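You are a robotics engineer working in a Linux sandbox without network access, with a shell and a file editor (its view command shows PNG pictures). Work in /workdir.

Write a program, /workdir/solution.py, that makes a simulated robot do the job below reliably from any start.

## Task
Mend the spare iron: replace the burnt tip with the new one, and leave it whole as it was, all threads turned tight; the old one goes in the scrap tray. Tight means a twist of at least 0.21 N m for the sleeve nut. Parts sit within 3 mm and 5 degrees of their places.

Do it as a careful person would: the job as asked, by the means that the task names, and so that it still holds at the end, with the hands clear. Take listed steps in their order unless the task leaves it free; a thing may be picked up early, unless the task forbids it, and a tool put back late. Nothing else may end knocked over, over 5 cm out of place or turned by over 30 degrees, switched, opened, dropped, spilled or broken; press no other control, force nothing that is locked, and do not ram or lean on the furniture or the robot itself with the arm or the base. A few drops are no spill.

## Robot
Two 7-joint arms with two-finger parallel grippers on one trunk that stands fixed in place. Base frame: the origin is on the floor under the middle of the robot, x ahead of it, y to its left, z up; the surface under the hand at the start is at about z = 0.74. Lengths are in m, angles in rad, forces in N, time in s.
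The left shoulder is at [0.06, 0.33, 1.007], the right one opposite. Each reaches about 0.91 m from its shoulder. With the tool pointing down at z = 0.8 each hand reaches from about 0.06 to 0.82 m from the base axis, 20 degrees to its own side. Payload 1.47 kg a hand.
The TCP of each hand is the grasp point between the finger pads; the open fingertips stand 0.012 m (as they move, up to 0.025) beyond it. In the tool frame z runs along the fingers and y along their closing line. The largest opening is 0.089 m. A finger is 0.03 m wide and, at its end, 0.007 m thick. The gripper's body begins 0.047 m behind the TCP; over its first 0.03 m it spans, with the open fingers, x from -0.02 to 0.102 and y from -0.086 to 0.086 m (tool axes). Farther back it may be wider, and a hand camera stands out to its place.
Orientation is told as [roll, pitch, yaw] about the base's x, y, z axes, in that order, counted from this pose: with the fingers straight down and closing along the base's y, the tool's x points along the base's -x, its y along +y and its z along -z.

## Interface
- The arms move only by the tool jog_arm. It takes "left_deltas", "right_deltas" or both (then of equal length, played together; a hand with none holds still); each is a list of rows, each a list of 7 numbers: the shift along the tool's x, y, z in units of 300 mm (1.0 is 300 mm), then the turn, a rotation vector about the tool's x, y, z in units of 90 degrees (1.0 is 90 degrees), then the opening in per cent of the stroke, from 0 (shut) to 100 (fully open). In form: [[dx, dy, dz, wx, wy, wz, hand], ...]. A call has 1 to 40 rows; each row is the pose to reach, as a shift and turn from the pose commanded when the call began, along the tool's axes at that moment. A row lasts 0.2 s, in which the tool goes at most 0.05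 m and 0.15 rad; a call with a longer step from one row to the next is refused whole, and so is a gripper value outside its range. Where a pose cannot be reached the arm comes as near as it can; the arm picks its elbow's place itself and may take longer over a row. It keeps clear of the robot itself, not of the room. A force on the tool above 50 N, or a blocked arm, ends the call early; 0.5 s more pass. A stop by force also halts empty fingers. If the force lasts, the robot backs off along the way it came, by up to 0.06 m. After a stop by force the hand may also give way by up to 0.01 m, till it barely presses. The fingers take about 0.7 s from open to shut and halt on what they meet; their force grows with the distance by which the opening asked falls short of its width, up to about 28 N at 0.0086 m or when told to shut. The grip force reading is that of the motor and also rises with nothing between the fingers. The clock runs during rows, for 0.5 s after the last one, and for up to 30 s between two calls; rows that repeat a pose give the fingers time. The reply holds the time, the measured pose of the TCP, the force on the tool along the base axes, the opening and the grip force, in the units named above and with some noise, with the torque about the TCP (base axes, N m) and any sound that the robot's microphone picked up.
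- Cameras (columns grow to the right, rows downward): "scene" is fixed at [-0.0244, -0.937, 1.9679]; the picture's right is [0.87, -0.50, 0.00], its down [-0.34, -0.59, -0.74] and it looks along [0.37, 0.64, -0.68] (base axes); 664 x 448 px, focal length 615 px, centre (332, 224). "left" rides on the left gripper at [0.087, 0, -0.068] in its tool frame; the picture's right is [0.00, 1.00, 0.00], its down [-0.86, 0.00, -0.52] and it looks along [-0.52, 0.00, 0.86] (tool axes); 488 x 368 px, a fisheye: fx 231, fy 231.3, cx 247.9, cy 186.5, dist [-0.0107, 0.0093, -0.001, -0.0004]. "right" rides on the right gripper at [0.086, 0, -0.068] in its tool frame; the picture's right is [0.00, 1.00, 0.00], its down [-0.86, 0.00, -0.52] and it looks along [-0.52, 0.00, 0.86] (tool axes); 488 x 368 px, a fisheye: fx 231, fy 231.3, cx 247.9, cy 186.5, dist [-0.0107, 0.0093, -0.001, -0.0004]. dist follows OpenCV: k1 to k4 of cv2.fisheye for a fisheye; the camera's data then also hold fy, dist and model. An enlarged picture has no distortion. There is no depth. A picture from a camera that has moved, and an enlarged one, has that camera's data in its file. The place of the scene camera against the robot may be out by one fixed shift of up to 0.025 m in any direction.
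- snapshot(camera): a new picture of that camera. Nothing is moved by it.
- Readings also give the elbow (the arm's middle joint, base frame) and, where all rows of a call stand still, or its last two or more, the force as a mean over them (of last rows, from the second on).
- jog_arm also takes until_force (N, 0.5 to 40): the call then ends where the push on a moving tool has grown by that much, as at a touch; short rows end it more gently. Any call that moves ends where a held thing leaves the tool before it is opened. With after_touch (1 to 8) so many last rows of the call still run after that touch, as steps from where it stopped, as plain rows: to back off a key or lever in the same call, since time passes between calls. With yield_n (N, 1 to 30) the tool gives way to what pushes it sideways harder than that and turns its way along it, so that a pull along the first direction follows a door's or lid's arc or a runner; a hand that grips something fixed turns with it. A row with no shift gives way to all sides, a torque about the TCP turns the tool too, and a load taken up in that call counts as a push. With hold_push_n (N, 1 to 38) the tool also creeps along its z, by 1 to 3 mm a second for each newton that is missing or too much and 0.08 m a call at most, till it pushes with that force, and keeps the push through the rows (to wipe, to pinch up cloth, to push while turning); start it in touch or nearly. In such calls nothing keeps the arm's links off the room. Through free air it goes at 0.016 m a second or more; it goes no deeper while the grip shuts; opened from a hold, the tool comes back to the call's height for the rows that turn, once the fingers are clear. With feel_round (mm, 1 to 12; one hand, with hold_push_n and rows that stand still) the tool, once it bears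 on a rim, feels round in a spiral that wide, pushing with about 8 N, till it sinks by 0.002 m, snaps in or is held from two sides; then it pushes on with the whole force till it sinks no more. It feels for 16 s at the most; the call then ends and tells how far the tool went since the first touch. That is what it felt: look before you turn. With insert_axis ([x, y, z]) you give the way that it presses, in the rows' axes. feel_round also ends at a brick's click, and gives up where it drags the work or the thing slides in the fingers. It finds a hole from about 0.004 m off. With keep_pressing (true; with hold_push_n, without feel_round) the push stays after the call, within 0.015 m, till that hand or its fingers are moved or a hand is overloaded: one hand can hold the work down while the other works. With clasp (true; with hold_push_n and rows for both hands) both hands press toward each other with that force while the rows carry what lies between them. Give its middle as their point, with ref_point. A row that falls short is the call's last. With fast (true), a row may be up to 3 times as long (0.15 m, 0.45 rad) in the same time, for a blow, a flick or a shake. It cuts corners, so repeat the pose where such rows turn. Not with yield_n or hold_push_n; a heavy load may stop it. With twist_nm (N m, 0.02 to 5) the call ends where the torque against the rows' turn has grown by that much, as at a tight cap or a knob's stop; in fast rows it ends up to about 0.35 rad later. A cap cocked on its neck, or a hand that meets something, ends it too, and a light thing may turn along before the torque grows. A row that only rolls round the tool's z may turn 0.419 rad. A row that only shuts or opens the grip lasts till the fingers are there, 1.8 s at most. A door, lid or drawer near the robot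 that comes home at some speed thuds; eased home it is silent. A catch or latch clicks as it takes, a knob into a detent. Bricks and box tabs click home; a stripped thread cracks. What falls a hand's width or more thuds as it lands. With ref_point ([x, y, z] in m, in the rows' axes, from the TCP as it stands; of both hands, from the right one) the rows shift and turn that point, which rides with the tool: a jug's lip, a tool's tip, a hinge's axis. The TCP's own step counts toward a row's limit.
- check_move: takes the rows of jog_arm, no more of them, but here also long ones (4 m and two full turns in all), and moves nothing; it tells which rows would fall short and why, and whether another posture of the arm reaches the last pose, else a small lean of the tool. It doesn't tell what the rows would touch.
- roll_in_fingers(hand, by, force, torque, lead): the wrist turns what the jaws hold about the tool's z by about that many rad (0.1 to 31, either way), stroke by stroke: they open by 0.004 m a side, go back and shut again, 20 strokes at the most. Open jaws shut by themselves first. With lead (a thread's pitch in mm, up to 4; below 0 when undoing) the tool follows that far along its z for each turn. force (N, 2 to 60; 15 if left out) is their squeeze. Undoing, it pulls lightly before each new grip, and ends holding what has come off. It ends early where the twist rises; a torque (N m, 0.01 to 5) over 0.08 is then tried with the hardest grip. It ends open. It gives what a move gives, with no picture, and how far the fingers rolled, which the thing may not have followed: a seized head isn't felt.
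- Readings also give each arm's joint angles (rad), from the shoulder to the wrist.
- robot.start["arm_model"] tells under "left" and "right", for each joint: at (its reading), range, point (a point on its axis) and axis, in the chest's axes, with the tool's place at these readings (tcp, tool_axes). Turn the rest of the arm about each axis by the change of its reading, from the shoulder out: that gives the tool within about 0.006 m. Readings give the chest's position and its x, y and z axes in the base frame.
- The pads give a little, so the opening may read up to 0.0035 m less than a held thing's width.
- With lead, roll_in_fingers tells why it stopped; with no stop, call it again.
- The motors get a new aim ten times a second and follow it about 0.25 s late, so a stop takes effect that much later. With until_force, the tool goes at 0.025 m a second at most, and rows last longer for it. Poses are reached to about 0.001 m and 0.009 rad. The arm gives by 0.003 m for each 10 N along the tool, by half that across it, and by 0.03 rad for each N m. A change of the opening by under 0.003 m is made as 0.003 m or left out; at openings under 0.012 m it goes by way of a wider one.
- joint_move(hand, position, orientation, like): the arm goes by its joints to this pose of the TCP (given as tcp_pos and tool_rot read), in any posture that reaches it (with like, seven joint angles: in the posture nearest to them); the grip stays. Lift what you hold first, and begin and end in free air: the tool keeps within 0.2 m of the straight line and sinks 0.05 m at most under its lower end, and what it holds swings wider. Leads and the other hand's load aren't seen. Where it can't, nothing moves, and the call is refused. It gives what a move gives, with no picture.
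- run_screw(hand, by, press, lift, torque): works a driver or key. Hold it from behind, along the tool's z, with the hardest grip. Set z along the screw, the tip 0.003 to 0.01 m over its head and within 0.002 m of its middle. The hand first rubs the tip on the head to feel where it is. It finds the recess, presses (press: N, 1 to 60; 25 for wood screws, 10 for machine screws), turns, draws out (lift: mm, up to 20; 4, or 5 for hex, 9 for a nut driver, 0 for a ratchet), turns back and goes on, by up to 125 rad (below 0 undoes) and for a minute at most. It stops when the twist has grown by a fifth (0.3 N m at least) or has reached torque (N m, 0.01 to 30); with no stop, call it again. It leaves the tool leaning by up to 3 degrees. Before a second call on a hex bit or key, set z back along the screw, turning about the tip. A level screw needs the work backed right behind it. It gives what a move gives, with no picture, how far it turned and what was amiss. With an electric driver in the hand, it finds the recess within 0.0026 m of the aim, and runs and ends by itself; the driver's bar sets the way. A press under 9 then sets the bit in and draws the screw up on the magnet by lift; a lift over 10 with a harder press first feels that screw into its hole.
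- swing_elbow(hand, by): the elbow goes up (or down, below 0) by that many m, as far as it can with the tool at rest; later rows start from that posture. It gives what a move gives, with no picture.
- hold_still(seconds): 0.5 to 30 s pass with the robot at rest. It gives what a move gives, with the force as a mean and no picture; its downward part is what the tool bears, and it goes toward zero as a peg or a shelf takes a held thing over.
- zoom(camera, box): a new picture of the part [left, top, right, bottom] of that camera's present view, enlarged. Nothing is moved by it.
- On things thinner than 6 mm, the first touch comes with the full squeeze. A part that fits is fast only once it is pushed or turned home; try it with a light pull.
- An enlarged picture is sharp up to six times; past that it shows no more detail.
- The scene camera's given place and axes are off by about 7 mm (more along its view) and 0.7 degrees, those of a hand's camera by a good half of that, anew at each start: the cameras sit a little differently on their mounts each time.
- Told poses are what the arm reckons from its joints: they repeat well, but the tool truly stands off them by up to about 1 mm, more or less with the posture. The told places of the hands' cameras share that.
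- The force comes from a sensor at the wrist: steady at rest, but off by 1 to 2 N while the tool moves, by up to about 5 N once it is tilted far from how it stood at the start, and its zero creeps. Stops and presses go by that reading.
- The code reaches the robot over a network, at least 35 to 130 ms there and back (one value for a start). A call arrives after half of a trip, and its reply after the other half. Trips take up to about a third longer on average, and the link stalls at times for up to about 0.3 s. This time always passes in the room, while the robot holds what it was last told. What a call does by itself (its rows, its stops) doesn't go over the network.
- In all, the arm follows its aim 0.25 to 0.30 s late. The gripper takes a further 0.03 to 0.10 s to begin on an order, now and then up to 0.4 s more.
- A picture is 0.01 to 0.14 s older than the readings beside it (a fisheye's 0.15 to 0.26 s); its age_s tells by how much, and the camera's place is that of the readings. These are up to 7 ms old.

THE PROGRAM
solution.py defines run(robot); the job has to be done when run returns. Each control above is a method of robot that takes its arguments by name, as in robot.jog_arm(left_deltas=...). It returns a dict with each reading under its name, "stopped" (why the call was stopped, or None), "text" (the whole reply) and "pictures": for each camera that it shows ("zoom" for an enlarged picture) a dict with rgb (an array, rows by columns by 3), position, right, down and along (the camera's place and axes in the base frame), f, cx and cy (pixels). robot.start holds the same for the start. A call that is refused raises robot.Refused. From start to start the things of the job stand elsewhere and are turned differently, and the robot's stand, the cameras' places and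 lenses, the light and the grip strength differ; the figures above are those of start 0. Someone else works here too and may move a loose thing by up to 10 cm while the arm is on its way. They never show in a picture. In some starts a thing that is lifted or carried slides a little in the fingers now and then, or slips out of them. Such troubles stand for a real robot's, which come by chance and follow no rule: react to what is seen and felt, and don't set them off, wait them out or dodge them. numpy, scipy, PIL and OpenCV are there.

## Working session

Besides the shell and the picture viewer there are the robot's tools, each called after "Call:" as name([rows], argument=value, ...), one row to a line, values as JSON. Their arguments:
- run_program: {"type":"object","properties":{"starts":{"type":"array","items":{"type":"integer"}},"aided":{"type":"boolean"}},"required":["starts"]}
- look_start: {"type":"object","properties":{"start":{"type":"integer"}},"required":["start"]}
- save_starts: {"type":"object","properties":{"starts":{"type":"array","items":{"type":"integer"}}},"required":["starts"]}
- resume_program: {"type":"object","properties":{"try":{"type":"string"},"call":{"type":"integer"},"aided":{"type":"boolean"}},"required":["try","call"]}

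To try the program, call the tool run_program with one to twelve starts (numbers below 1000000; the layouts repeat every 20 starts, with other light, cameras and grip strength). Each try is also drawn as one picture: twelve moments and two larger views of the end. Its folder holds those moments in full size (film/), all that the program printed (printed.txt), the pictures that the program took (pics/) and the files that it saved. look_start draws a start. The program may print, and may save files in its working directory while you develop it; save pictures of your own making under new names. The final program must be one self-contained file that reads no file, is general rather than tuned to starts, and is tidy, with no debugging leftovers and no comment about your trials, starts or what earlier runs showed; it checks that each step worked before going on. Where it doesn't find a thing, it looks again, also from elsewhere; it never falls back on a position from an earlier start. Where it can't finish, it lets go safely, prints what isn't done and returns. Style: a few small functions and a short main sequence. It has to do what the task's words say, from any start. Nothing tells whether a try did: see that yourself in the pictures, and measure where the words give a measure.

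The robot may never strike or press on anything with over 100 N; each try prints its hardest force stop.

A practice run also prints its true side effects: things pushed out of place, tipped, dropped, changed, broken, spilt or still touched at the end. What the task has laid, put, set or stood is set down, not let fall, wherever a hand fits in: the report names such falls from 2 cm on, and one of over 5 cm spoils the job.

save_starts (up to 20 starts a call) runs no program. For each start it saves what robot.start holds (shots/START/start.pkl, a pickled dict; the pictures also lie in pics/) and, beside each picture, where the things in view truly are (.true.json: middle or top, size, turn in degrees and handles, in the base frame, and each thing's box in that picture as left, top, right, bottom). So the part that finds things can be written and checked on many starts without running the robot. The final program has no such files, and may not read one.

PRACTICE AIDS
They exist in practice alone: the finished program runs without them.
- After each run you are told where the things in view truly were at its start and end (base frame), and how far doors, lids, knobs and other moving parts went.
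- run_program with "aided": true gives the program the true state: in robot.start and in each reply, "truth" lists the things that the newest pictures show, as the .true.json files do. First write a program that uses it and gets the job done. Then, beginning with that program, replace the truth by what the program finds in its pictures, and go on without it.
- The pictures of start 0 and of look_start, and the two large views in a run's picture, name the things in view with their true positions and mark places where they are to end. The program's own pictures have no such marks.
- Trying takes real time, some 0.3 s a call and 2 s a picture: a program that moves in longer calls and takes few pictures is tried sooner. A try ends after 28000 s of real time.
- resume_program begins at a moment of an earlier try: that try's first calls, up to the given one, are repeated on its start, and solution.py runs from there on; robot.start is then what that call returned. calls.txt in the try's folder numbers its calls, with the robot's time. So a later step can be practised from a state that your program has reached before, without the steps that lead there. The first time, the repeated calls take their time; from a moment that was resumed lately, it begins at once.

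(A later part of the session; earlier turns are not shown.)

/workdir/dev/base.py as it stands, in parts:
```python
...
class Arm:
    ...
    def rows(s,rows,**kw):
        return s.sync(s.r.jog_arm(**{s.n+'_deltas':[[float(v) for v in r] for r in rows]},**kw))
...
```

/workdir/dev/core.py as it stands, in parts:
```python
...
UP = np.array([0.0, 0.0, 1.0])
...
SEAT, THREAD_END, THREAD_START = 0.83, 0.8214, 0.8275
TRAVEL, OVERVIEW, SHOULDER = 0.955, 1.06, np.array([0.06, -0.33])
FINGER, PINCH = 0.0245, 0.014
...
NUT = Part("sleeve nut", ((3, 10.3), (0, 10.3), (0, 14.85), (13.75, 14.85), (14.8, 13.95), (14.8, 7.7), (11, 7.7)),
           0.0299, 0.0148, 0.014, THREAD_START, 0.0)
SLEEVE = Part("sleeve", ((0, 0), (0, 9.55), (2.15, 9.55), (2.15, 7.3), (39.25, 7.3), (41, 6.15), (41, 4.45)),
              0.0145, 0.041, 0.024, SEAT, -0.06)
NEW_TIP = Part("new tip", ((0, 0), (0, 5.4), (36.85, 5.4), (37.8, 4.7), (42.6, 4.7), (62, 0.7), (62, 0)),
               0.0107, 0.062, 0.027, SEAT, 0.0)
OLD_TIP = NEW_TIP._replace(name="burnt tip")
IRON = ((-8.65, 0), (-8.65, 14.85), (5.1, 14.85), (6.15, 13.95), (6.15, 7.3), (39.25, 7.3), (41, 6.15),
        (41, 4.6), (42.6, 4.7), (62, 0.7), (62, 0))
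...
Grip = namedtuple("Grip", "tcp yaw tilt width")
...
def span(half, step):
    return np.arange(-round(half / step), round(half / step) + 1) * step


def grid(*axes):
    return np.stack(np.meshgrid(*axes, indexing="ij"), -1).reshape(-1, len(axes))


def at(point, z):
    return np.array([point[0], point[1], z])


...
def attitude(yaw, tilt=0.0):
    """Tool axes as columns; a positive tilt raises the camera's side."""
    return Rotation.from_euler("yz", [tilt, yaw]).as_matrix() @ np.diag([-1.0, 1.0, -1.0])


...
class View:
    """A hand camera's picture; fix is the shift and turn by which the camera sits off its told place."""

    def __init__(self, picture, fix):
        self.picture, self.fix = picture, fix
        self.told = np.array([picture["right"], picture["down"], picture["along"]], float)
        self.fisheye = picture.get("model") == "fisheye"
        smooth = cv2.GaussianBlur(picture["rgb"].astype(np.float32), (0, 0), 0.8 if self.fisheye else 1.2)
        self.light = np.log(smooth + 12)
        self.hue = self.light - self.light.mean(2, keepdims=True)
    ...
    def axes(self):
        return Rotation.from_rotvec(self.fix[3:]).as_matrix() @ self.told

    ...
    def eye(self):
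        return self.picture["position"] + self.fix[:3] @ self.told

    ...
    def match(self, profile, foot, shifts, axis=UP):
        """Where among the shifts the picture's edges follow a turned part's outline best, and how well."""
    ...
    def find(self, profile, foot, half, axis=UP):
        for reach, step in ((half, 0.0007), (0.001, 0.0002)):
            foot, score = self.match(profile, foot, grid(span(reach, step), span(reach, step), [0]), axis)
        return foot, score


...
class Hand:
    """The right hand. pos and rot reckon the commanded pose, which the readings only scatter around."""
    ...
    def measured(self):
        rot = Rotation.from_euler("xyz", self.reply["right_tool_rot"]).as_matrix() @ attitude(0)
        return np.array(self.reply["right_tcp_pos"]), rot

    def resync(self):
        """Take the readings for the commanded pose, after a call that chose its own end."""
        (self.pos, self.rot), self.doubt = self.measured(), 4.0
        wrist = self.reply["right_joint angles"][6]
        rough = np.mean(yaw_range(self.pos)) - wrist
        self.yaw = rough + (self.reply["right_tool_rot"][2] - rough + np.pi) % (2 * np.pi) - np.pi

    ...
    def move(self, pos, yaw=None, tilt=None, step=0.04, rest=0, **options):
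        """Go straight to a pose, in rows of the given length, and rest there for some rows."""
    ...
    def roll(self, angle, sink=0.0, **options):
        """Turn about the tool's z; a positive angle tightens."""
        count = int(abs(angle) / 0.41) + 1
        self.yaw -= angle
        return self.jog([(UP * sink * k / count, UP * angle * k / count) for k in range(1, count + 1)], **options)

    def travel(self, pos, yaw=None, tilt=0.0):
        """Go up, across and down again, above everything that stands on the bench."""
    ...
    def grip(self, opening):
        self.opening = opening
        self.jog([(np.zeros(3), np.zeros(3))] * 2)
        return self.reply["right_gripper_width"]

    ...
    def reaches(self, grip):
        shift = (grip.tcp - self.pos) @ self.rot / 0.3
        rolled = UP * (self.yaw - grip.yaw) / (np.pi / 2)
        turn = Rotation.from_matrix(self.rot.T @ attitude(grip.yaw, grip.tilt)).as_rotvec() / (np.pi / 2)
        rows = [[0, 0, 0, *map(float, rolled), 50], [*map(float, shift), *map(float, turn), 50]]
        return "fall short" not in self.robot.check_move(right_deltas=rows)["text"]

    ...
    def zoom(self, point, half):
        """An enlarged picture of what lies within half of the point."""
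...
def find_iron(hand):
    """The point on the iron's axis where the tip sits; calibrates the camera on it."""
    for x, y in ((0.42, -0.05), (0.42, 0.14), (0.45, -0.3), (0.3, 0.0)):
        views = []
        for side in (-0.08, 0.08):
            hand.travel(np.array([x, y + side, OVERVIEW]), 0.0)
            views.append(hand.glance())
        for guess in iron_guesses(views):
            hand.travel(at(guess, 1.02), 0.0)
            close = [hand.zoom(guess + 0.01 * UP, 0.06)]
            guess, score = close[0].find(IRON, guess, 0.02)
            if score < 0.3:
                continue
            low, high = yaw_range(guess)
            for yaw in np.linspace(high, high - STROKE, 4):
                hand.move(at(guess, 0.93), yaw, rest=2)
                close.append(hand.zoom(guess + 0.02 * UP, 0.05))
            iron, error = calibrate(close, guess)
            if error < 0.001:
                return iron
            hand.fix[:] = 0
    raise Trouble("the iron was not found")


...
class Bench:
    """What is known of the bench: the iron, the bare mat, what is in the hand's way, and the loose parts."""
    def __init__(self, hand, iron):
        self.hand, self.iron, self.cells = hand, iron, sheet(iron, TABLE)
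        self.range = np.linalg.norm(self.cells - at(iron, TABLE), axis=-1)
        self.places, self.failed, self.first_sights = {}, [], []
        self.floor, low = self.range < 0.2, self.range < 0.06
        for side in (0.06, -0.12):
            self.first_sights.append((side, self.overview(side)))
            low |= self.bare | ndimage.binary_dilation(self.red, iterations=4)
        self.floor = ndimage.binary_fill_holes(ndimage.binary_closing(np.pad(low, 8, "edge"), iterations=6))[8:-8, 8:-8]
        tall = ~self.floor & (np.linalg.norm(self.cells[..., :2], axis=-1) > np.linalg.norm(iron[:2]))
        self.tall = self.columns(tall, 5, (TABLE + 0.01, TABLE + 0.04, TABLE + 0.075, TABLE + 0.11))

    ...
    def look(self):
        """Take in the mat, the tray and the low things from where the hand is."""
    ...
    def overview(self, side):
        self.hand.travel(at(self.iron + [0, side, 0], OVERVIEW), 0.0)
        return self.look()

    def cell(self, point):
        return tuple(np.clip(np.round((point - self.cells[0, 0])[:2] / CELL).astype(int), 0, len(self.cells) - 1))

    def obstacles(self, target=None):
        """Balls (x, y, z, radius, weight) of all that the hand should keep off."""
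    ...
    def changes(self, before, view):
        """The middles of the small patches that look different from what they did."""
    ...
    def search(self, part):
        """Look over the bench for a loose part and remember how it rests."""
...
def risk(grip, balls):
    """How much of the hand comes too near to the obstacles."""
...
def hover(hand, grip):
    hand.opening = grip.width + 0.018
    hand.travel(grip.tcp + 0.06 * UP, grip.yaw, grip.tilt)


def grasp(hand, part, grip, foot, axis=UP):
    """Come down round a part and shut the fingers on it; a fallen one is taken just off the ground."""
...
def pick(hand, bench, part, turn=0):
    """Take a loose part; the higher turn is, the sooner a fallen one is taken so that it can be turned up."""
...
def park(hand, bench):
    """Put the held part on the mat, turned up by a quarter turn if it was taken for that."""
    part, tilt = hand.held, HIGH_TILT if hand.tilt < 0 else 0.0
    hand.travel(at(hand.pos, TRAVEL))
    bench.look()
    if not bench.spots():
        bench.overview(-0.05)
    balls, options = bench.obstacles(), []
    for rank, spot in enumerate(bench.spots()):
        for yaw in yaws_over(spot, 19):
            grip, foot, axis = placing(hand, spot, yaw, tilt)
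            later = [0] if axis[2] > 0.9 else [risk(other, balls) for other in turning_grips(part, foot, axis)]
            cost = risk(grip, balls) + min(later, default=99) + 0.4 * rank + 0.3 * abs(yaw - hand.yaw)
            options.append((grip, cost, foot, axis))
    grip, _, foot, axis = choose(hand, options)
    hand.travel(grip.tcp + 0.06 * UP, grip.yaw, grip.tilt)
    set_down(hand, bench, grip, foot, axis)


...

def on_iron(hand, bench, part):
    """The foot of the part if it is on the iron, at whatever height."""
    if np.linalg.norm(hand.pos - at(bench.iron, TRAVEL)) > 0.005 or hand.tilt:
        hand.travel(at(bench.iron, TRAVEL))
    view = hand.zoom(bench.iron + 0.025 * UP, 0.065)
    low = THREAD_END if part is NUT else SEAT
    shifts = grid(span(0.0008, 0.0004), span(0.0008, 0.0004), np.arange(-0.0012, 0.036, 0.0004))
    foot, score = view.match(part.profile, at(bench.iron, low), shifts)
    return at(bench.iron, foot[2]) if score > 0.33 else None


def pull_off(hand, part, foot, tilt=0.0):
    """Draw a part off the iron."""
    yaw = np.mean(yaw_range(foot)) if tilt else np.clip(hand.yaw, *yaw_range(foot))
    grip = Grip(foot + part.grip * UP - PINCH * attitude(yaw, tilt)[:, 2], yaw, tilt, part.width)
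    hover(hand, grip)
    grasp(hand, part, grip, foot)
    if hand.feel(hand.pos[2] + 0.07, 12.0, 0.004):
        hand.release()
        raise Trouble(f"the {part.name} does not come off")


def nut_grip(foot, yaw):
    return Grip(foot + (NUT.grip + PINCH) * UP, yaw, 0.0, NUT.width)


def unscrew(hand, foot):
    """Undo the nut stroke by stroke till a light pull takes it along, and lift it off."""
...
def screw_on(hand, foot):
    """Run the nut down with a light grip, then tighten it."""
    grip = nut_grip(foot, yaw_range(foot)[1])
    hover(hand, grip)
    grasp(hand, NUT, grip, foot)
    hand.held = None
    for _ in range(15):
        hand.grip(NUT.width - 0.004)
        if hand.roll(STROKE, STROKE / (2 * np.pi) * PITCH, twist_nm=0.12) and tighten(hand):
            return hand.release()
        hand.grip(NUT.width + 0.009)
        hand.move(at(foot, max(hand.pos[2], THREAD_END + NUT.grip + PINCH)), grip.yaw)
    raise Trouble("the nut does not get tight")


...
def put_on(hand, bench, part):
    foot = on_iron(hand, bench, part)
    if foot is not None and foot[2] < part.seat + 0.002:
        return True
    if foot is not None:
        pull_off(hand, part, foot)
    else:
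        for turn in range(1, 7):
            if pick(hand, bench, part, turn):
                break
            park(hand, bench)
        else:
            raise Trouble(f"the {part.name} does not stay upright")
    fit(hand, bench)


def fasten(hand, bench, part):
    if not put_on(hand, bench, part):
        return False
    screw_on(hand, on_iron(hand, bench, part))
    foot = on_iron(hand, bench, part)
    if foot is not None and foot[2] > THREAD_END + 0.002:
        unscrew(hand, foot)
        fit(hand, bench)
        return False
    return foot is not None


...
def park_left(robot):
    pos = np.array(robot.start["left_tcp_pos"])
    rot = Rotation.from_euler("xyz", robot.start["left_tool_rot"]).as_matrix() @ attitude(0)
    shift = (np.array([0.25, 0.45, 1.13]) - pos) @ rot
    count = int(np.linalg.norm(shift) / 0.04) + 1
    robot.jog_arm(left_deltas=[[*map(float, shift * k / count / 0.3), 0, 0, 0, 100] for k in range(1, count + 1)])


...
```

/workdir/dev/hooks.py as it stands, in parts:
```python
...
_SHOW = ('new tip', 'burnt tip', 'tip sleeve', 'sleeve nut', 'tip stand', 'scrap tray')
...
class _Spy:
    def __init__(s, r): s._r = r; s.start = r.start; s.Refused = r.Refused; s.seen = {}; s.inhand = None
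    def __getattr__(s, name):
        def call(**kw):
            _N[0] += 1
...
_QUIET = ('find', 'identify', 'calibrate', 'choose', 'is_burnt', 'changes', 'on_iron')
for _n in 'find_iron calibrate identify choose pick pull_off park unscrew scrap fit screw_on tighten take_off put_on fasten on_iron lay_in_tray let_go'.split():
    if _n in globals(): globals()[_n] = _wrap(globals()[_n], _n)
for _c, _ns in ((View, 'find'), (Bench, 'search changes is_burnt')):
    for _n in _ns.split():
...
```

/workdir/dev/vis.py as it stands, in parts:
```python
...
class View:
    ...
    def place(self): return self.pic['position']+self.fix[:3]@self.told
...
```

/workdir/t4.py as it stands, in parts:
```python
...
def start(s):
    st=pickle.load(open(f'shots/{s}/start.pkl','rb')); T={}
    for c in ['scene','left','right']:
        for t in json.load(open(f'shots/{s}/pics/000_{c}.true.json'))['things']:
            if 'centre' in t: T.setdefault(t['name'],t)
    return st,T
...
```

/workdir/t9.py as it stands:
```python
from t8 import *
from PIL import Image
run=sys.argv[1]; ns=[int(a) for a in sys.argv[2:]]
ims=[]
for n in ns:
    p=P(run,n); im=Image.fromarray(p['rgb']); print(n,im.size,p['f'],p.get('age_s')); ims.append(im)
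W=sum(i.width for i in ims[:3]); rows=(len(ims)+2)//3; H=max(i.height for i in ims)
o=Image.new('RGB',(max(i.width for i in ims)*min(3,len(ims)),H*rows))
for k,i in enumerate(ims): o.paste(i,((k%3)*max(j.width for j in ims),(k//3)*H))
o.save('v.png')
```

```bash
cd /workdir && python t9.py 014_start16 3 7 9 12 15 18
```

```text
3 (488, 368) 231.0 0.226
7 (488, 488) 978.2 0.235
9 (488, 488) 789.7 0.217
12 (488, 488) 790.4 0.239
15 (488, 488) 786.1 0.245
18 (488, 488) 789.7 0.246
```

View /workdir/v.png

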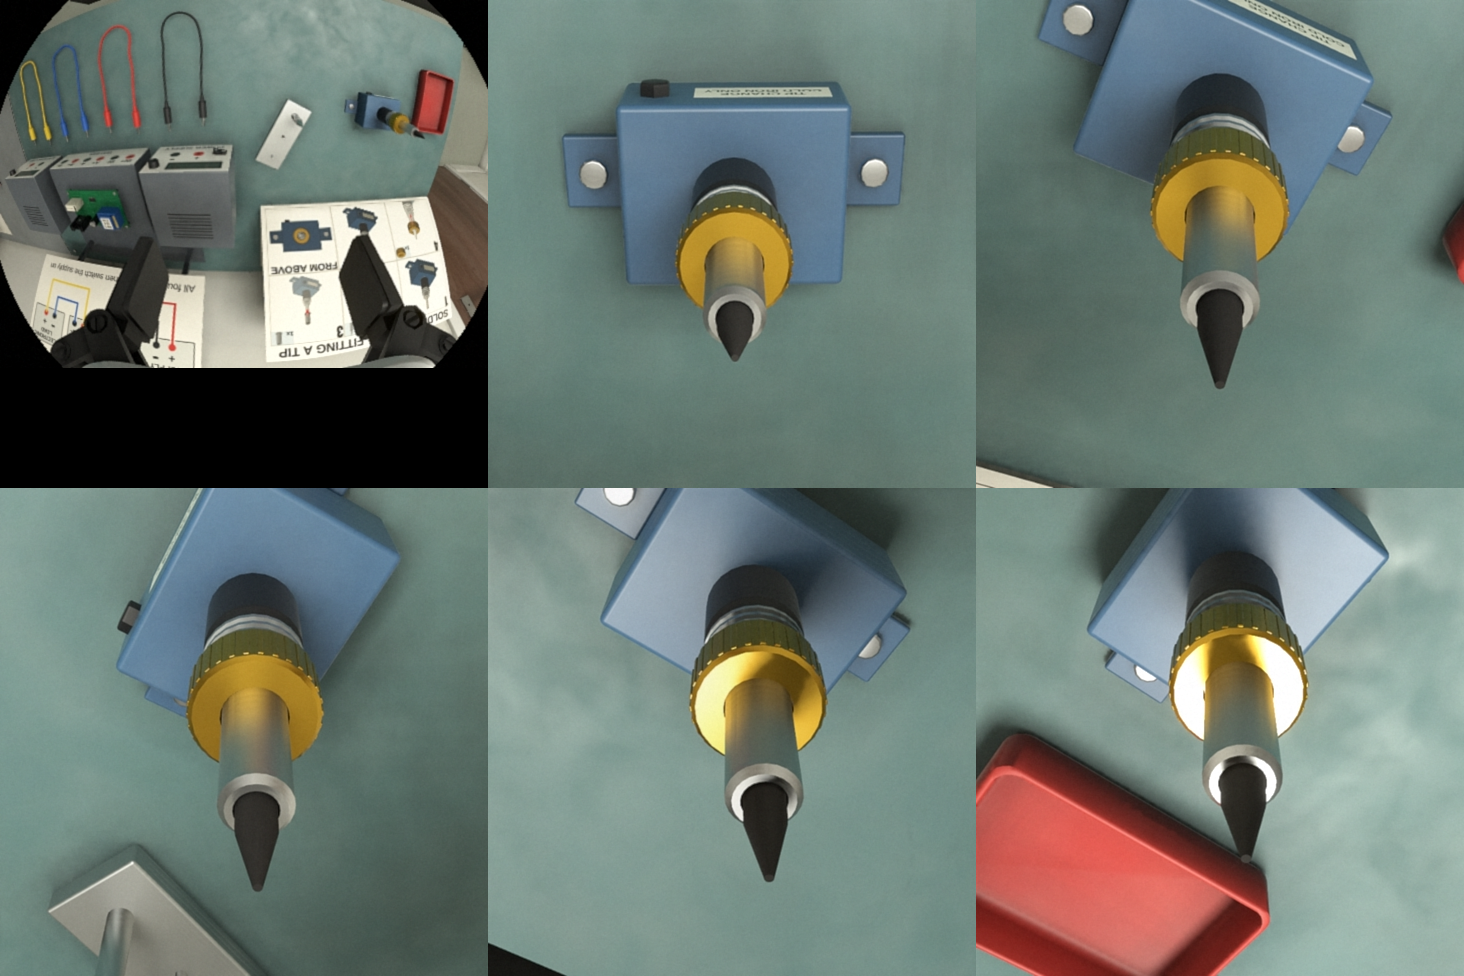

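```bash
cd /workdir && sed -n 162,175p runs/014_start14/log.txt | cut -c1-200; sed -n 104,110p runs/014_start14/calls.txt | cut -c1-200; sed -n 288,320p dev/core.py
cat > dev/exp1.py <<'E'
def run(robot):
    r=_Spy(robot); hand=Hand(r); hand.resync(); hand.opening=0.0329
    def show():
        t={t['name']:t for t in hand.reply['truth'] if 'centre' in t}
        print(hand.reply['right_tcp_pos'],hand.reply['right_contact_force'],hand.reply['right_torque'],hand.reply['right_gripper_width'],[(t[n]['centre'],t[n]['tilt'],t[n]['yaw']) for n in ('tip sleeve','burnt tip') if n in t])
    hand.grip(0); show()
    for k in range(14):
        hand.move(hand.pos+0.005*UP,step=0.004,until_force=12); show()
    for k in range(3):
        hand.roll(0.8*(-1)**k); show()
    hand.grip(0.0145-0.003); show()
E
(cat dev/core.py; echo "_CFG=0"; cat dev/hooks.py dev/exp1.py) > solution.py
```

```text
 #112 snapshot {'camera': 'right'} 
 #113 check_move {} every row is in reach
<< choose (([0.3235, -0.0342, 0.7784],0.09315,0,0.0144),0.04465,[0.3235, -0.0342, 0.74],[0.0, 0.0, 1.0]) 
 #114 jog_ t171 n5 g0  p 0.3231 -0.0343 0.9552 r -0.004 0.0 0.096 F -0.21 -0.24 -0.42 T 0.0 w 0.0144 28.7 q7 -2.457 
      TRUE burnt tip [0.323, -0.035, 0.941] tilt 2 yaw -91.0
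 #115 jog_ t173 n6 g0  p 0.3235 -0.0348 0.8386 r -0.002 0.0 0.096 F 0.51 0.78 -0.7 T 0.0 w 0.0144 27.8 q7 -2.405 
      TRUE burnt tip [0.323, -0.036, 0.825] tilt 2 yaw -91.0
 #116 jog_ t174 n1 g0  p 0.3236 -0.0347 0.8388 r -0.002 0.0 0.096 F 0.2 0.72 -0.28 T 0.0 w 0.0144 28.1 q7 -2.405 
 #117 jog_ t176 n10 g0 {'until_force': 4.0} p 0.3238 -0.0343 0.7905 r -0.002 0.0 0.096 F -0.1 0.2 -0.6 T 0.0 w 0.0144 27.6 q7 -2.347 
      TRUE burnt tip [0.324, -0.036, 0.776] tilt 2 yaw -91.0
 #118 jog_ t179 n14 g0 {'until_force': 3.0} p 0.3241 -0.034 0.7784 r -0.002 0.0 0.096 F -0.2 0.2 -0.2 T 0.0 w 0.0144 28.1 q7 -2.327 | stopped in row 11 (right hand): the force on the tool changed by a
      TRUE burnt tip [0.324, -0.035, 0.771] tilt 0 yaw -91.0
 #119 jog_ t180 n2 g32  p 0.3234 -0.0343 0.7784 r -0.002 0.0 0.096 F -0.2 0.19 0.06 T 0.0 w 0.0285 0.1 q7 -2.327 
      TRUE tip sleeve [0.324, -0.035, 0.761] tilt 0 yaw -91.0
104 155.8 s zoom
105 157.2 s jog_arm
106 158.4 s jog_arm
107 161.6 s jog_arm
108 163.0 s jog_arm
109 167.2 s jog_arm
110 167.9 s jog_arm
    middle = np.mean([view.eye for view in views], 0) + [0.1, 0, 0]
    cells, score = sheet(middle, SEAT), np.inf
    for view in views:
        red, green, blue = np.moveaxis(view.hue - np.median(view.hue, (0, 1)), 2, 0)
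        brass = cv2.blur(view.sample(np.clip(np.minimum(red, green) - blue, 0, 0.6), cells), (13, 13))
        block = cv2.blur(view.sample(np.clip(blue - red - 0.2, 0, 0.3), sheet(middle, 0.772)), (35, 35))
        score = np.minimum(score, brass * (block + 0.02))
    return peaks(score, cells, 3, 0.03)


def calibrate(views, iron):
    """Fit the iron's axis and the camera's fix to where the iron appears in views from all round."""
    seen = []
    for view in views:
        foot, _ = view.find(IRON, iron, 0.012)
        shifts = grid(span(0.001, 0.0002), span(0.001, 0.0002), span(0.008, 0.001))
        foot, _ = view.match(IRON, foot, shifts @ np.array([[1, 0, 0], [0, 1, 0], unit(foot - view.eye)]))
        seen.append((foot - view.eye) @ view.axes.T)

    def misfit(x):
        views[0].fix[:] = x[2:]
        errors = [(at(x, SEAT) - view.eye) @ view.axes.T - ray for view, ray in zip(views, seen)]
        errors = [(error - 0.85 * (error @ ray) * ray) / 0.0002 for error, ray in zip(errors, unit(np.array(seen)))]
        return np.concatenate([x[2:5] / 0.004, x[5:] / 0.007, *errors])

    fit = least_squares(misfit, np.r_[iron[:2], np.zeros(6)], x_scale=1e-3, loss="soft_l1", f_scale=2)
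    return at(fit.x, SEAT), np.abs(misfit(fit.x)[6:]).max() * 0.0002


def find_iron(hand):
    """The point on the iron's axis where the tip sits; calibrates the camera on it."""
    for x, y in ((0.42, -0.05), (0.42, 0.14), (0.45, -0.3), (0.3, 0.0)):
        views = []
```

Call:
resume_program(try="014_start14", call=107, aided=true)

```text
start 14: the program crashed; ended at 162 s after 0 calls; force stops 0; side effects: none; picture: runs/015_start14/film.png
truly, at the start (base frame, m): new tip middle [0.443, -0.109, 0.783], turned -63.0 degrees; tip sleeve middle [0.405, 0.04, 0.851], turned -90.0 degrees; sleeve nut middle [0.405, 0.04, 0.829], turned -90.0 degrees; burnt tip middle [0.405, 0.04, 0.861], turned -90.0 degrees; scrap tray top [0.37, 0.178, 0.744], turned -90.0 degrees; power supply switch middle [0.478, -0.23, 0.782], turned to -12.0 degrees (shut -12.0, open 12.0); tip stand middle [0.478, -0.091, 0.751], turned 27.0 degrees; power supply middle [0.55, -0.278, 0.792], turned -90.0 degrees; black plug middle [0.418, -0.259, 0.746], turned -90.0 degrees; black plug middle [0.424, -0.321, 0.746], turned -90.0 degrees; leaflet middle [0.689, 0.043, 0.873], turned -89.0 degrees; black test lead middle [0.316, -0.29, 0.743]; scrap tray middle [0.37, 0.178, 0.753], turned -90.0 degrees; red plug middle [0.425, -0.382, 0.746], turned -90.0 degrees; red test lead middle [0.317, -0.412, 0.743]; red plug middle [0.417, -0.444, 0.746], turned -90.0 degrees
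truly, at the end (base frame, m): new tip middle [0.443, -0.109, 0.783], turned -63.0 degrees; tip sleeve middle [0.405, 0.04, 0.851], turned -81.0 degrees; sleeve nut middle [0.317, 0.055, 0.747], turned 65.0 degrees; burnt tip middle [0.405, 0.04, 0.861], turned -83.0 degrees; scrap tray top [0.37, 0.178, 0.744], turned -90.0 degrees; scrap tray middle [0.37, 0.178, 0.753], turned -90.0 degrees; tip stand middle [0.478, -0.091, 0.751], turned 27.0 degrees; leaflet middle [0.689, 0.043, 0.873], turned -89.0 degrees; power supply switch middle [0.478, -0.23, 0.782], turned to -12.0 degrees (shut -12.0, open 12.0); black plug middle [0.418, -0.259, 0.746], turned -90.0 degrees; power supply middle [0.55, -0.278, 0.792], turned -90.0 degrees; black test lead middle [0.316, -0.29, 0.743]; black plug middle [0.424, -0.321, 0.746], turned -90.0 degrees; red plug middle [0.425, -0.382, 0.746], turned -90.0 degrees
truly, parts that move: power supply switch turns from -12 (shut) to 12 (open) degrees: -12 at the start, -12 to -12 on the way, -12 at the end
Traceback (most recent call last):
  File "solution.py", line 942, in run
    r=_Spy(robot); hand=Hand(r); hand.resync(); hand.opening=0.0329
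                        ~~~~^^^
  File "solution.py", line 168, in __init__
    self.fix, self.lens = np.zeros(6), robot.start["pictures"]["right"]
                                       ~~~~~~~~~~~~~~~~~~~~~~~^^^^^^^^^
KeyError: 'right'
```

```bash
cd /workdir && python - <<'E'
s=open('dev/hooks.py').read()
s=s.replace("def __init__(s, r): s._r = r; s.start = r.start; s.Refused = r.Refused; s.seen = {}; s.inhand = None",
"""def __init__(s, r):
        s._r = r; s.start = r.start; s.Refused = r.Refused; s.seen = {}; s.inhand = None
        if 'right' not in s.start['pictures']: s.start = {**s.start, 'pictures': r.snapshot(camera='right')['pictures']}""")
open('dev/hooks.py','w').write(s)
E
(cat dev/core.py; echo "_CFG=0"; cat dev/hooks.py dev/exp1.py) > solution.py
```

```text
(no output)
```

Call:
resume_program(try="014_start14", call=107, aided=true)

```text
start 14: the program ran to its end; ended at 181 s after 20 calls; force stops 0; side effects: iron sleeve is still touched; picture: runs/016_start14/film.png
truly, at the start (base frame, m): new tip middle [0.443, -0.109, 0.783], turned -63.0 degrees; tip sleeve middle [0.405, 0.04, 0.851], turned -90.0 degrees; sleeve nut middle [0.405, 0.04, 0.829], turned -90.0 degrees; burnt tip middle [0.405, 0.04, 0.861], turned -90.0 degrees; scrap tray top [0.37, 0.178, 0.744], turned -90.0 degrees; power supply switch middle [0.478, -0.23, 0.782], turned to -12.0 degrees (shut -12.0, open 12.0); tip stand middle [0.478, -0.091, 0.751], turned 27.0 degrees; power supply middle [0.55, -0.278, 0.792], turned -90.0 degrees; black plug middle [0.418, -0.259, 0.746], turned -90.0 degrees; black plug middle [0.424, -0.321, 0.746], turned -90.0 degrees; leaflet middle [0.689, 0.043, 0.873], turned -89.0 degrees; black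 test lead middle [0.316, -0.29, 0.743]; scrap tray middle [0.37, 0.178, 0.753], turned -90.0 degrees; red plug middle [0.425, -0.382, 0.746], turned -90.0 degrees; red test lead middle [0.317, -0.412, 0.743]; red plug middle [0.417, -0.444, 0.746], turned -90.0 degrees
truly, at the end (base frame, m): new tip middle [0.443, -0.109, 0.783], turned -63.0 degrees; tip sleeve middle [0.406, 0.039, 0.92], turned -128.0 degrees; sleeve nut middle [0.317, 0.055, 0.747], turned 65.0 degrees; burnt tip middle [0.405, 0.04, 0.861], turned -81.0 degrees; scrap tray top [0.37, 0.178, 0.744], turned -90.0 degrees; scrap tray middle [0.37, 0.178, 0.753], turned -90.0 degrees; tip stand middle [0.478, -0.091, 0.751], turned 27.0 degrees; leaflet middle [0.689, 0.043, 0.873], turned -89.0 degrees; power supply switch middle [0.478, -0.23, 0.782], turned to -12.0 degrees (shut -12.0, open 12.0); black plug middle [0.418, -0.259, 0.746], turned -90.0 degrees; power supply middle [0.55, -0.278, 0.792], turned -90.0 degrees; black test lead middle [0.316, -0.29, 0.743]; black plug middle [0.424, -0.321, 0.746], turned -90.0 degrees
truly, parts that move: power supply switch turns from -12 (shut) to 12 (open) degrees: -12 at the start, -12 to -12 on the way, -12 at the end
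, 0, -83.0)]
[0.405, 0.0402, 0.8732] [-0.2, 3.4, -1.1] [-0.04, 0.03, 0.0] 0.0144 [([0.405, 0.039, 0.855], 0, -82.0), ([0.405, 0.04, 0.861], 0, -82.0)]
[0.4051, 0.0401, 0.8778] [0.3, 4.1, -1.6] [-0.05, 0.05, 0.0] 0.0144 [([0.405, 0.039, 0.86], 0, -82.0), ([0.405, 0.04, 0.861], 0, -83.0)]
[0.4052, 0.0402, 0.883] [-0.4, 3.5, -0.7] [0.03, 0.01, 0.0] 0.0144 [([0.405, 0.039, 0.865], 0, -82.0), ([0.405, 0.04, 0.861], 0, -83.0)]
[0.4053, 0.0402, 0.889] [-1.3, 2.8, -0.3] [0.06, 0.02, 0.01] 0.0144 [([0.405, 0.039, 0.871], 0, -82.0), ([0.405, 0.04, 0.861], 1, -82.0)]
[0.4053, 0.0402, 0.8938] [-0.9, 3.2, -1.6] [0.08, 0.04, -0.01] 0.0144 [([0.405, 0.039, 0.876], 0, -82.0), ([0.405, 0.04, 0.861], 1, -82.0)]
[0.4054, 0.0401, 0.898] [-0.9, 3.6, -2.0] [0.04, 0.02, -0.01] 0.0144 [([0.405, 0.039, 0.88], 0, -82.0), ([0.405, 0.039, 0.865], 2, -82.0)]
[0.4052, 0.04, 0.9032] [-0.5, 3.6, -1.7] [0.13, -0.01, 0.0] 0.0144 [([0.405, 0.039, 0.885], 0, -82.0), ([0.405, 0.039, 0.866], 2, -82.0)]
[0.4051, 0.0401, 0.9076] [-0.5, 3.7, -1.6] [0.11, 0.05, 0.0] 0.0144 [([0.405, 0.039, 0.89], 0, -82.0), ([0.405, 0.039, 0.866], 2, -82.0)]
[0.4059, 0.0388, 0.9138] [-0.2, 0.9, -0.4] [-0.02, 0.05, 0.0] 0.0144 [([0.406, 0.038, 0.896], 0, -82.0), ([0.405, 0.04, 0.861], 1, -81.0)]
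[0.4056, 0.0396, 0.9185] [0.1, 0.7, -0.1] [-0.1, 0.02, 0.0] 0.0144 [([0.405, 0.038, 0.901], 0, -82.0), ([0.405, 0.04, 0.861], 0, -81.0)]
[0.4054, 0.0395, 0.9239] [0.0, 0.4, 0.0] [-0.06, -0.01, 0.0] 0.0144 [([0.405, 0.038, 0.906], 0, -82.0), ([0.405, 0.04, 0.861], 0, -81.0)]
[0.4053, 0.0396, 0.9286] [-0.1, 0.4, -0.1] [-0.05, -0.01, 0.0] 0.0144 [([0.405, 0.038, 0.911], 0, -82.0), ([0.405, 0.04, 0.861], 0, -81.0)]
[0.4057, 0.0394, 0.9333] [-0.1, 0.1, -0.5] [-0.02, -0.01, 0.0] 0.0144 [([0.405, 0.038, 0.916], 0, -82.0), ([0.405, 0.04, 0.861], 0, -81.0)]
[0.4057, 0.0397, 0.9391] [0.4, 0.6, -0.5] [-0.08, 0.06, 0.0] 0.0144 [([0.405, 0.038, 0.921], 0, -82.0), ([0.405, 0.04, 0.861], 0, -81.0)]
[0.4056, 0.0398, 0.9385] [0.0, -0.3, -0.7] [0.05, 0.0, 0.0] 0.0144 [([0.406, 0.039, 0.921], 0, -127.0), ([0.405, 0.04, 0.861], 0, -81.0)]
[0.4056, 0.0397, 0.9387] [0.0, 0.6, -0.5] [-0.09, 0.0, 0.0] 0.0144 [([0.405, 0.038, 0.921], 0, -82.0), ([0.405, 0.04, 0.861], 0, -81.0)]
[0.4057, 0.0397, 0.9382] [0.2, 0.3, -0.1] [-0.04, 0.02, 0.0] 0.0144 [([0.406, 0.039, 0.921], 0, -128.0), ([0.405, 0.04, 0.861], 0, -81.0)]
[0.4057, 0.0397, 0.9382] [0.0, 0.2, 0.0] [-0.03, 0.0, 0.0] 0.0144 [([0.406, 0.039, 0.92], 0, -128.0), ([0.405, 0.04, 0.861], 0, -81.0)]
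```

```bash
cd /workdir && cat > t10.py <<'E'
import sys,re,numpy as np,glob
for run in sys.argv[1:]:
    L=open(f'runs/{run}/log.txt').read().split('\n')
    iron=np.array(eval(re.findall(r'\[[^\]]*\]',[l for l in L if '<< calibrate' in l][0])[0]))
    tr=[l for l in L if 'TRUE tip sleeve' in l or 'TRUE sleeve nut' in l][0]; true=np.array(eval(re.findall(r'\[[^\]]*\]',tr)[0]))
    i=[k for k,l in enumerate(L) if l.startswith('>> unscrew')][0]; rows=[]
    for l in L[i+1:]:
        if l.startswith('>> park'): break
        m=re.search(r' p (\S+) (\S+) (\S+) r (\S+) (\S+) (\S+) F (\S+) (\S+) (\S+) T (\S+) w (\S+) (\S+)',l)
        if not m: continue
        v=np.array(m.groups(),float)
        if v[11]>15 and 'until' not in l and v[2]<0.8545: rows.append(v)
    r=np.array(rows); y=np.c_[-np.sin(r[:,5]),np.cos(r[:,5])]; x=np.c_[np.cos(r[:,5]),np.sin(r[:,5])]
    d=((r[:,:2]-iron[:2])*y).sum(1)*1000; F=(r[:,6:8]*y).sum(1)
    s=np.linalg.lstsq(y,d,rcond=None)[0]
    print(run,'cal-true',((iron-true)[:2]*1000).round(1),'touch-cal',s.round(2),'res',(d-y@s).std().round(2),'n',len(d),'| dy',d[:8].round(1),'Fy',F[:8].round(1))
E
python t10.py 014_start13 014_start14 014_start16 012_start{1,2,3,4,5,6,7,8,9,10,11,15}; grep -h 'HELD' runs/014_start14/log.txt | head -3
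```

```text
014_start13 cal-true [0.7 0.7] touch-cal [-0.73 -0.3 ] res 0.12 n 10 | dy [ 0.8 -0.2  0.7 -0.1  1.   0.1  0.8 -0.2] Fy [ 1.1 -0.9  1.6  0.3  1.9 -0.5  3.7  0. ]
014_start14 cal-true [ 0.5 -0.2] touch-cal [-1.36  1.13] res 0.08 n 14 | dy [0.3 1.5 0.4 1.6 0.5 1.4 0.6 1.7] Fy [0.5 2.4 1.9 1.  2.  1.  2.3 2.6]
014_start16 cal-true [-1.6  0.1] touch-cal [1.03 0.53] res 0.06 n 6 | dy [-1.1  0.1 -1.3  0.  -1.1  0. ] Fy [-1.9  1.1 -1.8  1.3 -2.4  1.1]
012_start1 cal-true [ 0.8 -0.2] touch-cal [-0.7   0.45] res 0.06 n 13 | dy [0.4 0.6 0.4 0.6 0.4 0.6 0.5 0.8] Fy [ 0.8 -0.1  1.8  1.7  0.9 -0.4  1.9  0.4]
012_start2 cal-true [0.7 0.5] touch-cal [-0.41 -0.28] res 0.12 n 14 | dy [ 0.5 -0.3  0.5  0.   0.7 -0.2  0.4 -0.2] Fy [ 1.4 -0.9  1.2 -1.2  0.1  0.5  1.   0. ]
012_start3 cal-true [0.7 0.9] touch-cal [-0.7  -0.66] res 0.12 n 15 | dy [ 1.  -0.4  0.8 -0.5  0.9 -0.5  0.7 -0.5] Fy [ 1.7 -1.5  3.1 -1.5  1.7 -1.2  1.5 -1.4]
012_start4 cal-true [-0.7  0.4] touch-cal [ 0.97 -0.5 ] res 0.11 n 13 | dy [-0.8 -0.8 -0.6 -0.8 -0.6 -0.8 -0.5 -0.8] Fy [-0.1 -0.9 -1.  -1.6 -1.8 -1.  -2.2 -1.1]
012_start5 cal-true [-0.6  0.9] touch-cal [ 0.76 -0.73] res 0.1 n 14 | dy [-0.3 -1.  -0.3 -0.9 -0.3 -0.9 -0.3 -0.7] Fy [-0.6 -1.  -0.4 -1.9 -0.8 -2.  -1.5 -1.8]
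012_start6 cal-true [-0.5  0.5] touch-cal [ 0.76 -0.93] res 0.1 n 13 | dy [-0.2 -1.  -0.5 -1.  -0.3 -1.1 -0.2 -1.2] Fy [-1.4 -1.6 -0.5 -2.3 -0.9 -1.2 -0.9 -1.7]
012_start7 cal-true [-1.1 -0.7] touch-cal [0.55 0.72] res 0.09 n 13 | dy [-0.8  0.6 -0.8  0.7 -0.8  0.5 -0.8  0.6] Fy [-2.   3.6 -2.1  3.5 -1.7  3.4 -2.   2.5]
012_start8 cal-true [-0.9 -0.2] touch-cal [1.31 0.23] res 0.1 n 12 | dy [-1.4  0.  -1.3  0.1 -1.4 -0.1 -1.4  0. ] Fy [-2.5 -0.4 -2.5  0.7 -3.4  1.1 -3.2  0.4]
012_start9 cal-true [ 1.3 -0.6] touch-cal [-1.41  0.6 ] res 0.1 n 15 | dy [0.7 1.1 0.8 1.1 1.1 1.1 0.8 1. ] Fy [1.9 2.7 1.9 2.2 2.3 1.1 2.6 1.7]
012_start10 cal-true [ 1.3 -0.3] touch-cal [-0.6  0.3] res 0.09 n 15 | dy [0.5 0.3 0.3 0.3 0.5 0.4 0.4 0.5] Fy [0.2 1.3 1.9 0.9 0.5 2.3 1.3 1. ]
012_start11 cal-true [-1.3  1.6] touch-cal [ 0.77 -0.52] res 0.08 n 13 | dy [-0.6 -0.5 -0.7 -0.6 -0.6 -0.6 -0.5 -0.7] Fy [-1.6 -0.8 -1.9 -2.  -2.2 -0.6 -1.8 -1.4]
012_start15 cal-true [-1.1 -0.2] touch-cal [0.83 0.12] res 0.11 n 14 | dy [-0.6  0.1 -0.8 -0.1 -1.  -0.2 -0.7 -0. ] Fy [-2.3  1.5 -1.8 -1.5 -1.6 -0.4 -2.  -0.4]
      HELD sleeve nut [-0.0002, -0.0001, 0.0211] tilt 0 yaw -90.0
      HELD sleeve nut [-0.0023, -0.0012, 0.0208] tilt 0 yaw 168.0
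      HELD sleeve nut [-0.0004, -0.0002, 0.0209] tilt 0 yaw 168.0
```

```bash
cd /workdir && cp dev/core.py dev/core_v2.py && python - <<'E'
s=open('dev/core.py').read()
def rep(a,b,n=1):
    global s
    assert s.count(a)>=1,a
    s=s.replace(a,b) if n==0 else s.replace(a,b,n)
rep('''    """A hand camera's picture; fix is the shift and turn by which the camera sits off its told place."""''',
'''    """A hand camera's picture; fix holds the shift and turn of the camera on its mount, and a shift of the arm."""''')
rep("Rotation.from_rotvec(self.fix[3:])","Rotation.from_rotvec(self.fix[3:6])")
rep('''self.picture["position"] + self.fix[:3] @ self.told''','''self.picture["position"] + self.fix[:3] @ self.told + self.fix[6:]''')
rep('''np.zeros(6), robot.start["pictures"]["right"]''','''np.zeros(9), robot.start["pictures"]["right"]''')
rep("views[0].fix[:] = x[2:]","views[0].fix[:6] = x[2:]")
rep('''def find_iron(hand):''','''def feel_axis(hand, iron):
    """Pinch the nut from two sides in turn; the arm gives way toward where the axis truly is."""
    first = hand.yaw
    hover(hand, nut_grip(at(iron, THREAD_END), first))
    for yaw in first + np.array([0, 1, 1, 0]) * np.pi / 2:
        hand.move(at(iron, hand.pos[2]), yaw)
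        grasp(hand, NUT, nut_grip(at(iron, THREAD_END), yaw), at(iron, THREAD_END))
        across = attitude(yaw)[:, 1]
        iron = iron + across * ((hand.measured()[0] - iron) @ across)
        hand.held = None
        hand.grip(NUT.width + 0.012)
    return iron


def find_iron(hand):''')
rep('''            if error < 0.001:
                return iron
''','''            if error < 0.001:
                hand.fix[6:] = feel_axis(hand, iron) - iron
                return iron + hand.fix[6:]
''')
rep('''        self.floor, low = self.range < 0.2, self.range < 0.06
''','''        self.floor, low = self.range < 0.2, self.range < 0.06
        self.aim = self.over_iron().find(IRON, iron, 0.004)[0]
''')
rep('''    def cell(self, point):''','''    def over_iron(self):
        """A close picture of the iron, always from the same pose so that heights can be compared."""
        self.hand.travel(at(self.iron, TRAVEL), 0.0)
        return self.hand.zoom(self.iron + 0.025 * UP, 0.065)

    def on_iron(self, part):
        """The foot of the part if it is on the iron, at whatever height."""
        shifts = grid(span(0.0003, 0.0003), span(0.0009, 0.0003), np.arange(-0.0012, 0.036, 0.0003))
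        foot, score = self.over_iron().match(part.profile, at(self.aim, THREAD_END if part is NUT else SEAT), shifts)
        return at(self.iron, foot[2]) if score > 0.28 else None

    def cell(self, point):''')
i=s.index('def on_iron(hand, bench, part):'); j=s.index('def pull_off(')
s=s[:i]+s[j:]
rep("on_iron(hand, bench, part)","bench.on_iron(part)",0)
rep("part.seat + 0.002:","part.seat + 0.003:")
rep("THREAD_END + 0.002:","THREAD_END + 0.0025:")
rep('''    return Grip(foot + (NUT.grip + PINCH) * UP, yaw, 0.0, NUT.width)''','''    """As deep a grip as leaves the palm clear of the iron's point."""
    return Grip(at(foot, max(foot[2] + NUT.grip + PINCH, SEAT + 0.0195)), yaw, 0.0, NUT.width)''')
rep("0.0299, 0.0148, 0.014, THREAD_START","0.0299, 0.0148, 0.012, THREAD_START")
rep("max(hand.pos[2], THREAD_END + NUT.grip + PINCH)","max(hand.pos[2], SEAT + 0.0195)")
rep('''    hand.travel(at(hand.pos, TRAVEL))
    bench.look()
''','''    if hand.pos[2] < 0.9:
        hand.move(at(hand.pos, TRAVEL))
    bench.look()
''')
open('dev/core.py','w').write(s)
h=open('dev/hooks.py').read()
h=h.replace("(Bench, 'search changes is_burnt')","(Bench, 'search on_iron')").replace("'find_iron calibrate","'find_iron feel_axis calibrate")
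open('dev/hooks.py','w').write(h)
E
cat > dev/exp2.py <<'E'
def run(robot):
    rng=np.random.default_rng(int(robot.start['pictures']['right']['rgb'].sum()))
    r=_Spy(robot); hand=Hand(r); park_left(r)
    bench=Bench(hand,find_iron(hand)); bench.search(NEW_TIP)
    data={'fix':hand.fix,'iron':bench.iron,'first':[v.picture for _,v in bench.first_sights],'floor':bench.floor,'scenes':[]}
    def drop():
        hand.move(at(hand.pos,TRAVEL))
        while 1:
            a=rng.uniform(0,2*np.pi); p=bench.iron+rng.uniform(0.06,0.17)*np.array([np.cos(a),np.sin(a),0])
            g=Grip(at(p,rng.uniform(0.82,0.9)),rng.uniform(-1.5,0.5),rng.choice([0,0,0.5,1.0,-0.5]),hand.width)
            if bench.floor[bench.cell(p)] and p[0]>bench.iron[0]-0.1 and risk(g,bench.obstacles())<0.2 and hand.reaches(g): break
        hand.travel(g.tcp,g.yaw,g.tilt); hand.held=None; hand.grip(0.06); hand.move(at(hand.pos,TRAVEL))
    def scene():
        for k,(side,before) in enumerate(bench.first_sights):
            v=bench.overview(side); truth=hand.reply['truth']; z=[]
            pts=[p for p in bench.changes(before,v) if ndimage.binary_dilation(bench.floor,iterations=4)[bench.cell(p)]][:7]
            pts+=[np.array(t['centre']) for t in truth if t['name'] in _SHOW[:4] and 0.7<t['centre'][2]<0.8 and all(np.linalg.norm((t['centre']-p)[:2])>0.015 for p in pts)]
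            for p in pts: z.append((p,hand.zoom(p,0.07).picture))
            data['scenes'].append((k,v.picture,truth,z))
        _pk.dump(data,open('data.pkl','wb'))
    unscrew(hand,bench.on_iron(NUT)); drop()
    pull_off(hand,SLEEVE,bench.on_iron(SLEEVE)); drop()
    pull_off(hand,OLD_TIP,bench.on_iron(OLD_TIP)); drop()
    pick(hand,bench,NEW_TIP); drop(); scene()
E
(cat dev/core.py; echo "_CFG=0"; cat dev/hooks.py dev/exp2.py) > solution.py; python -m py_compile solution.py
```

```text
(no output)
```

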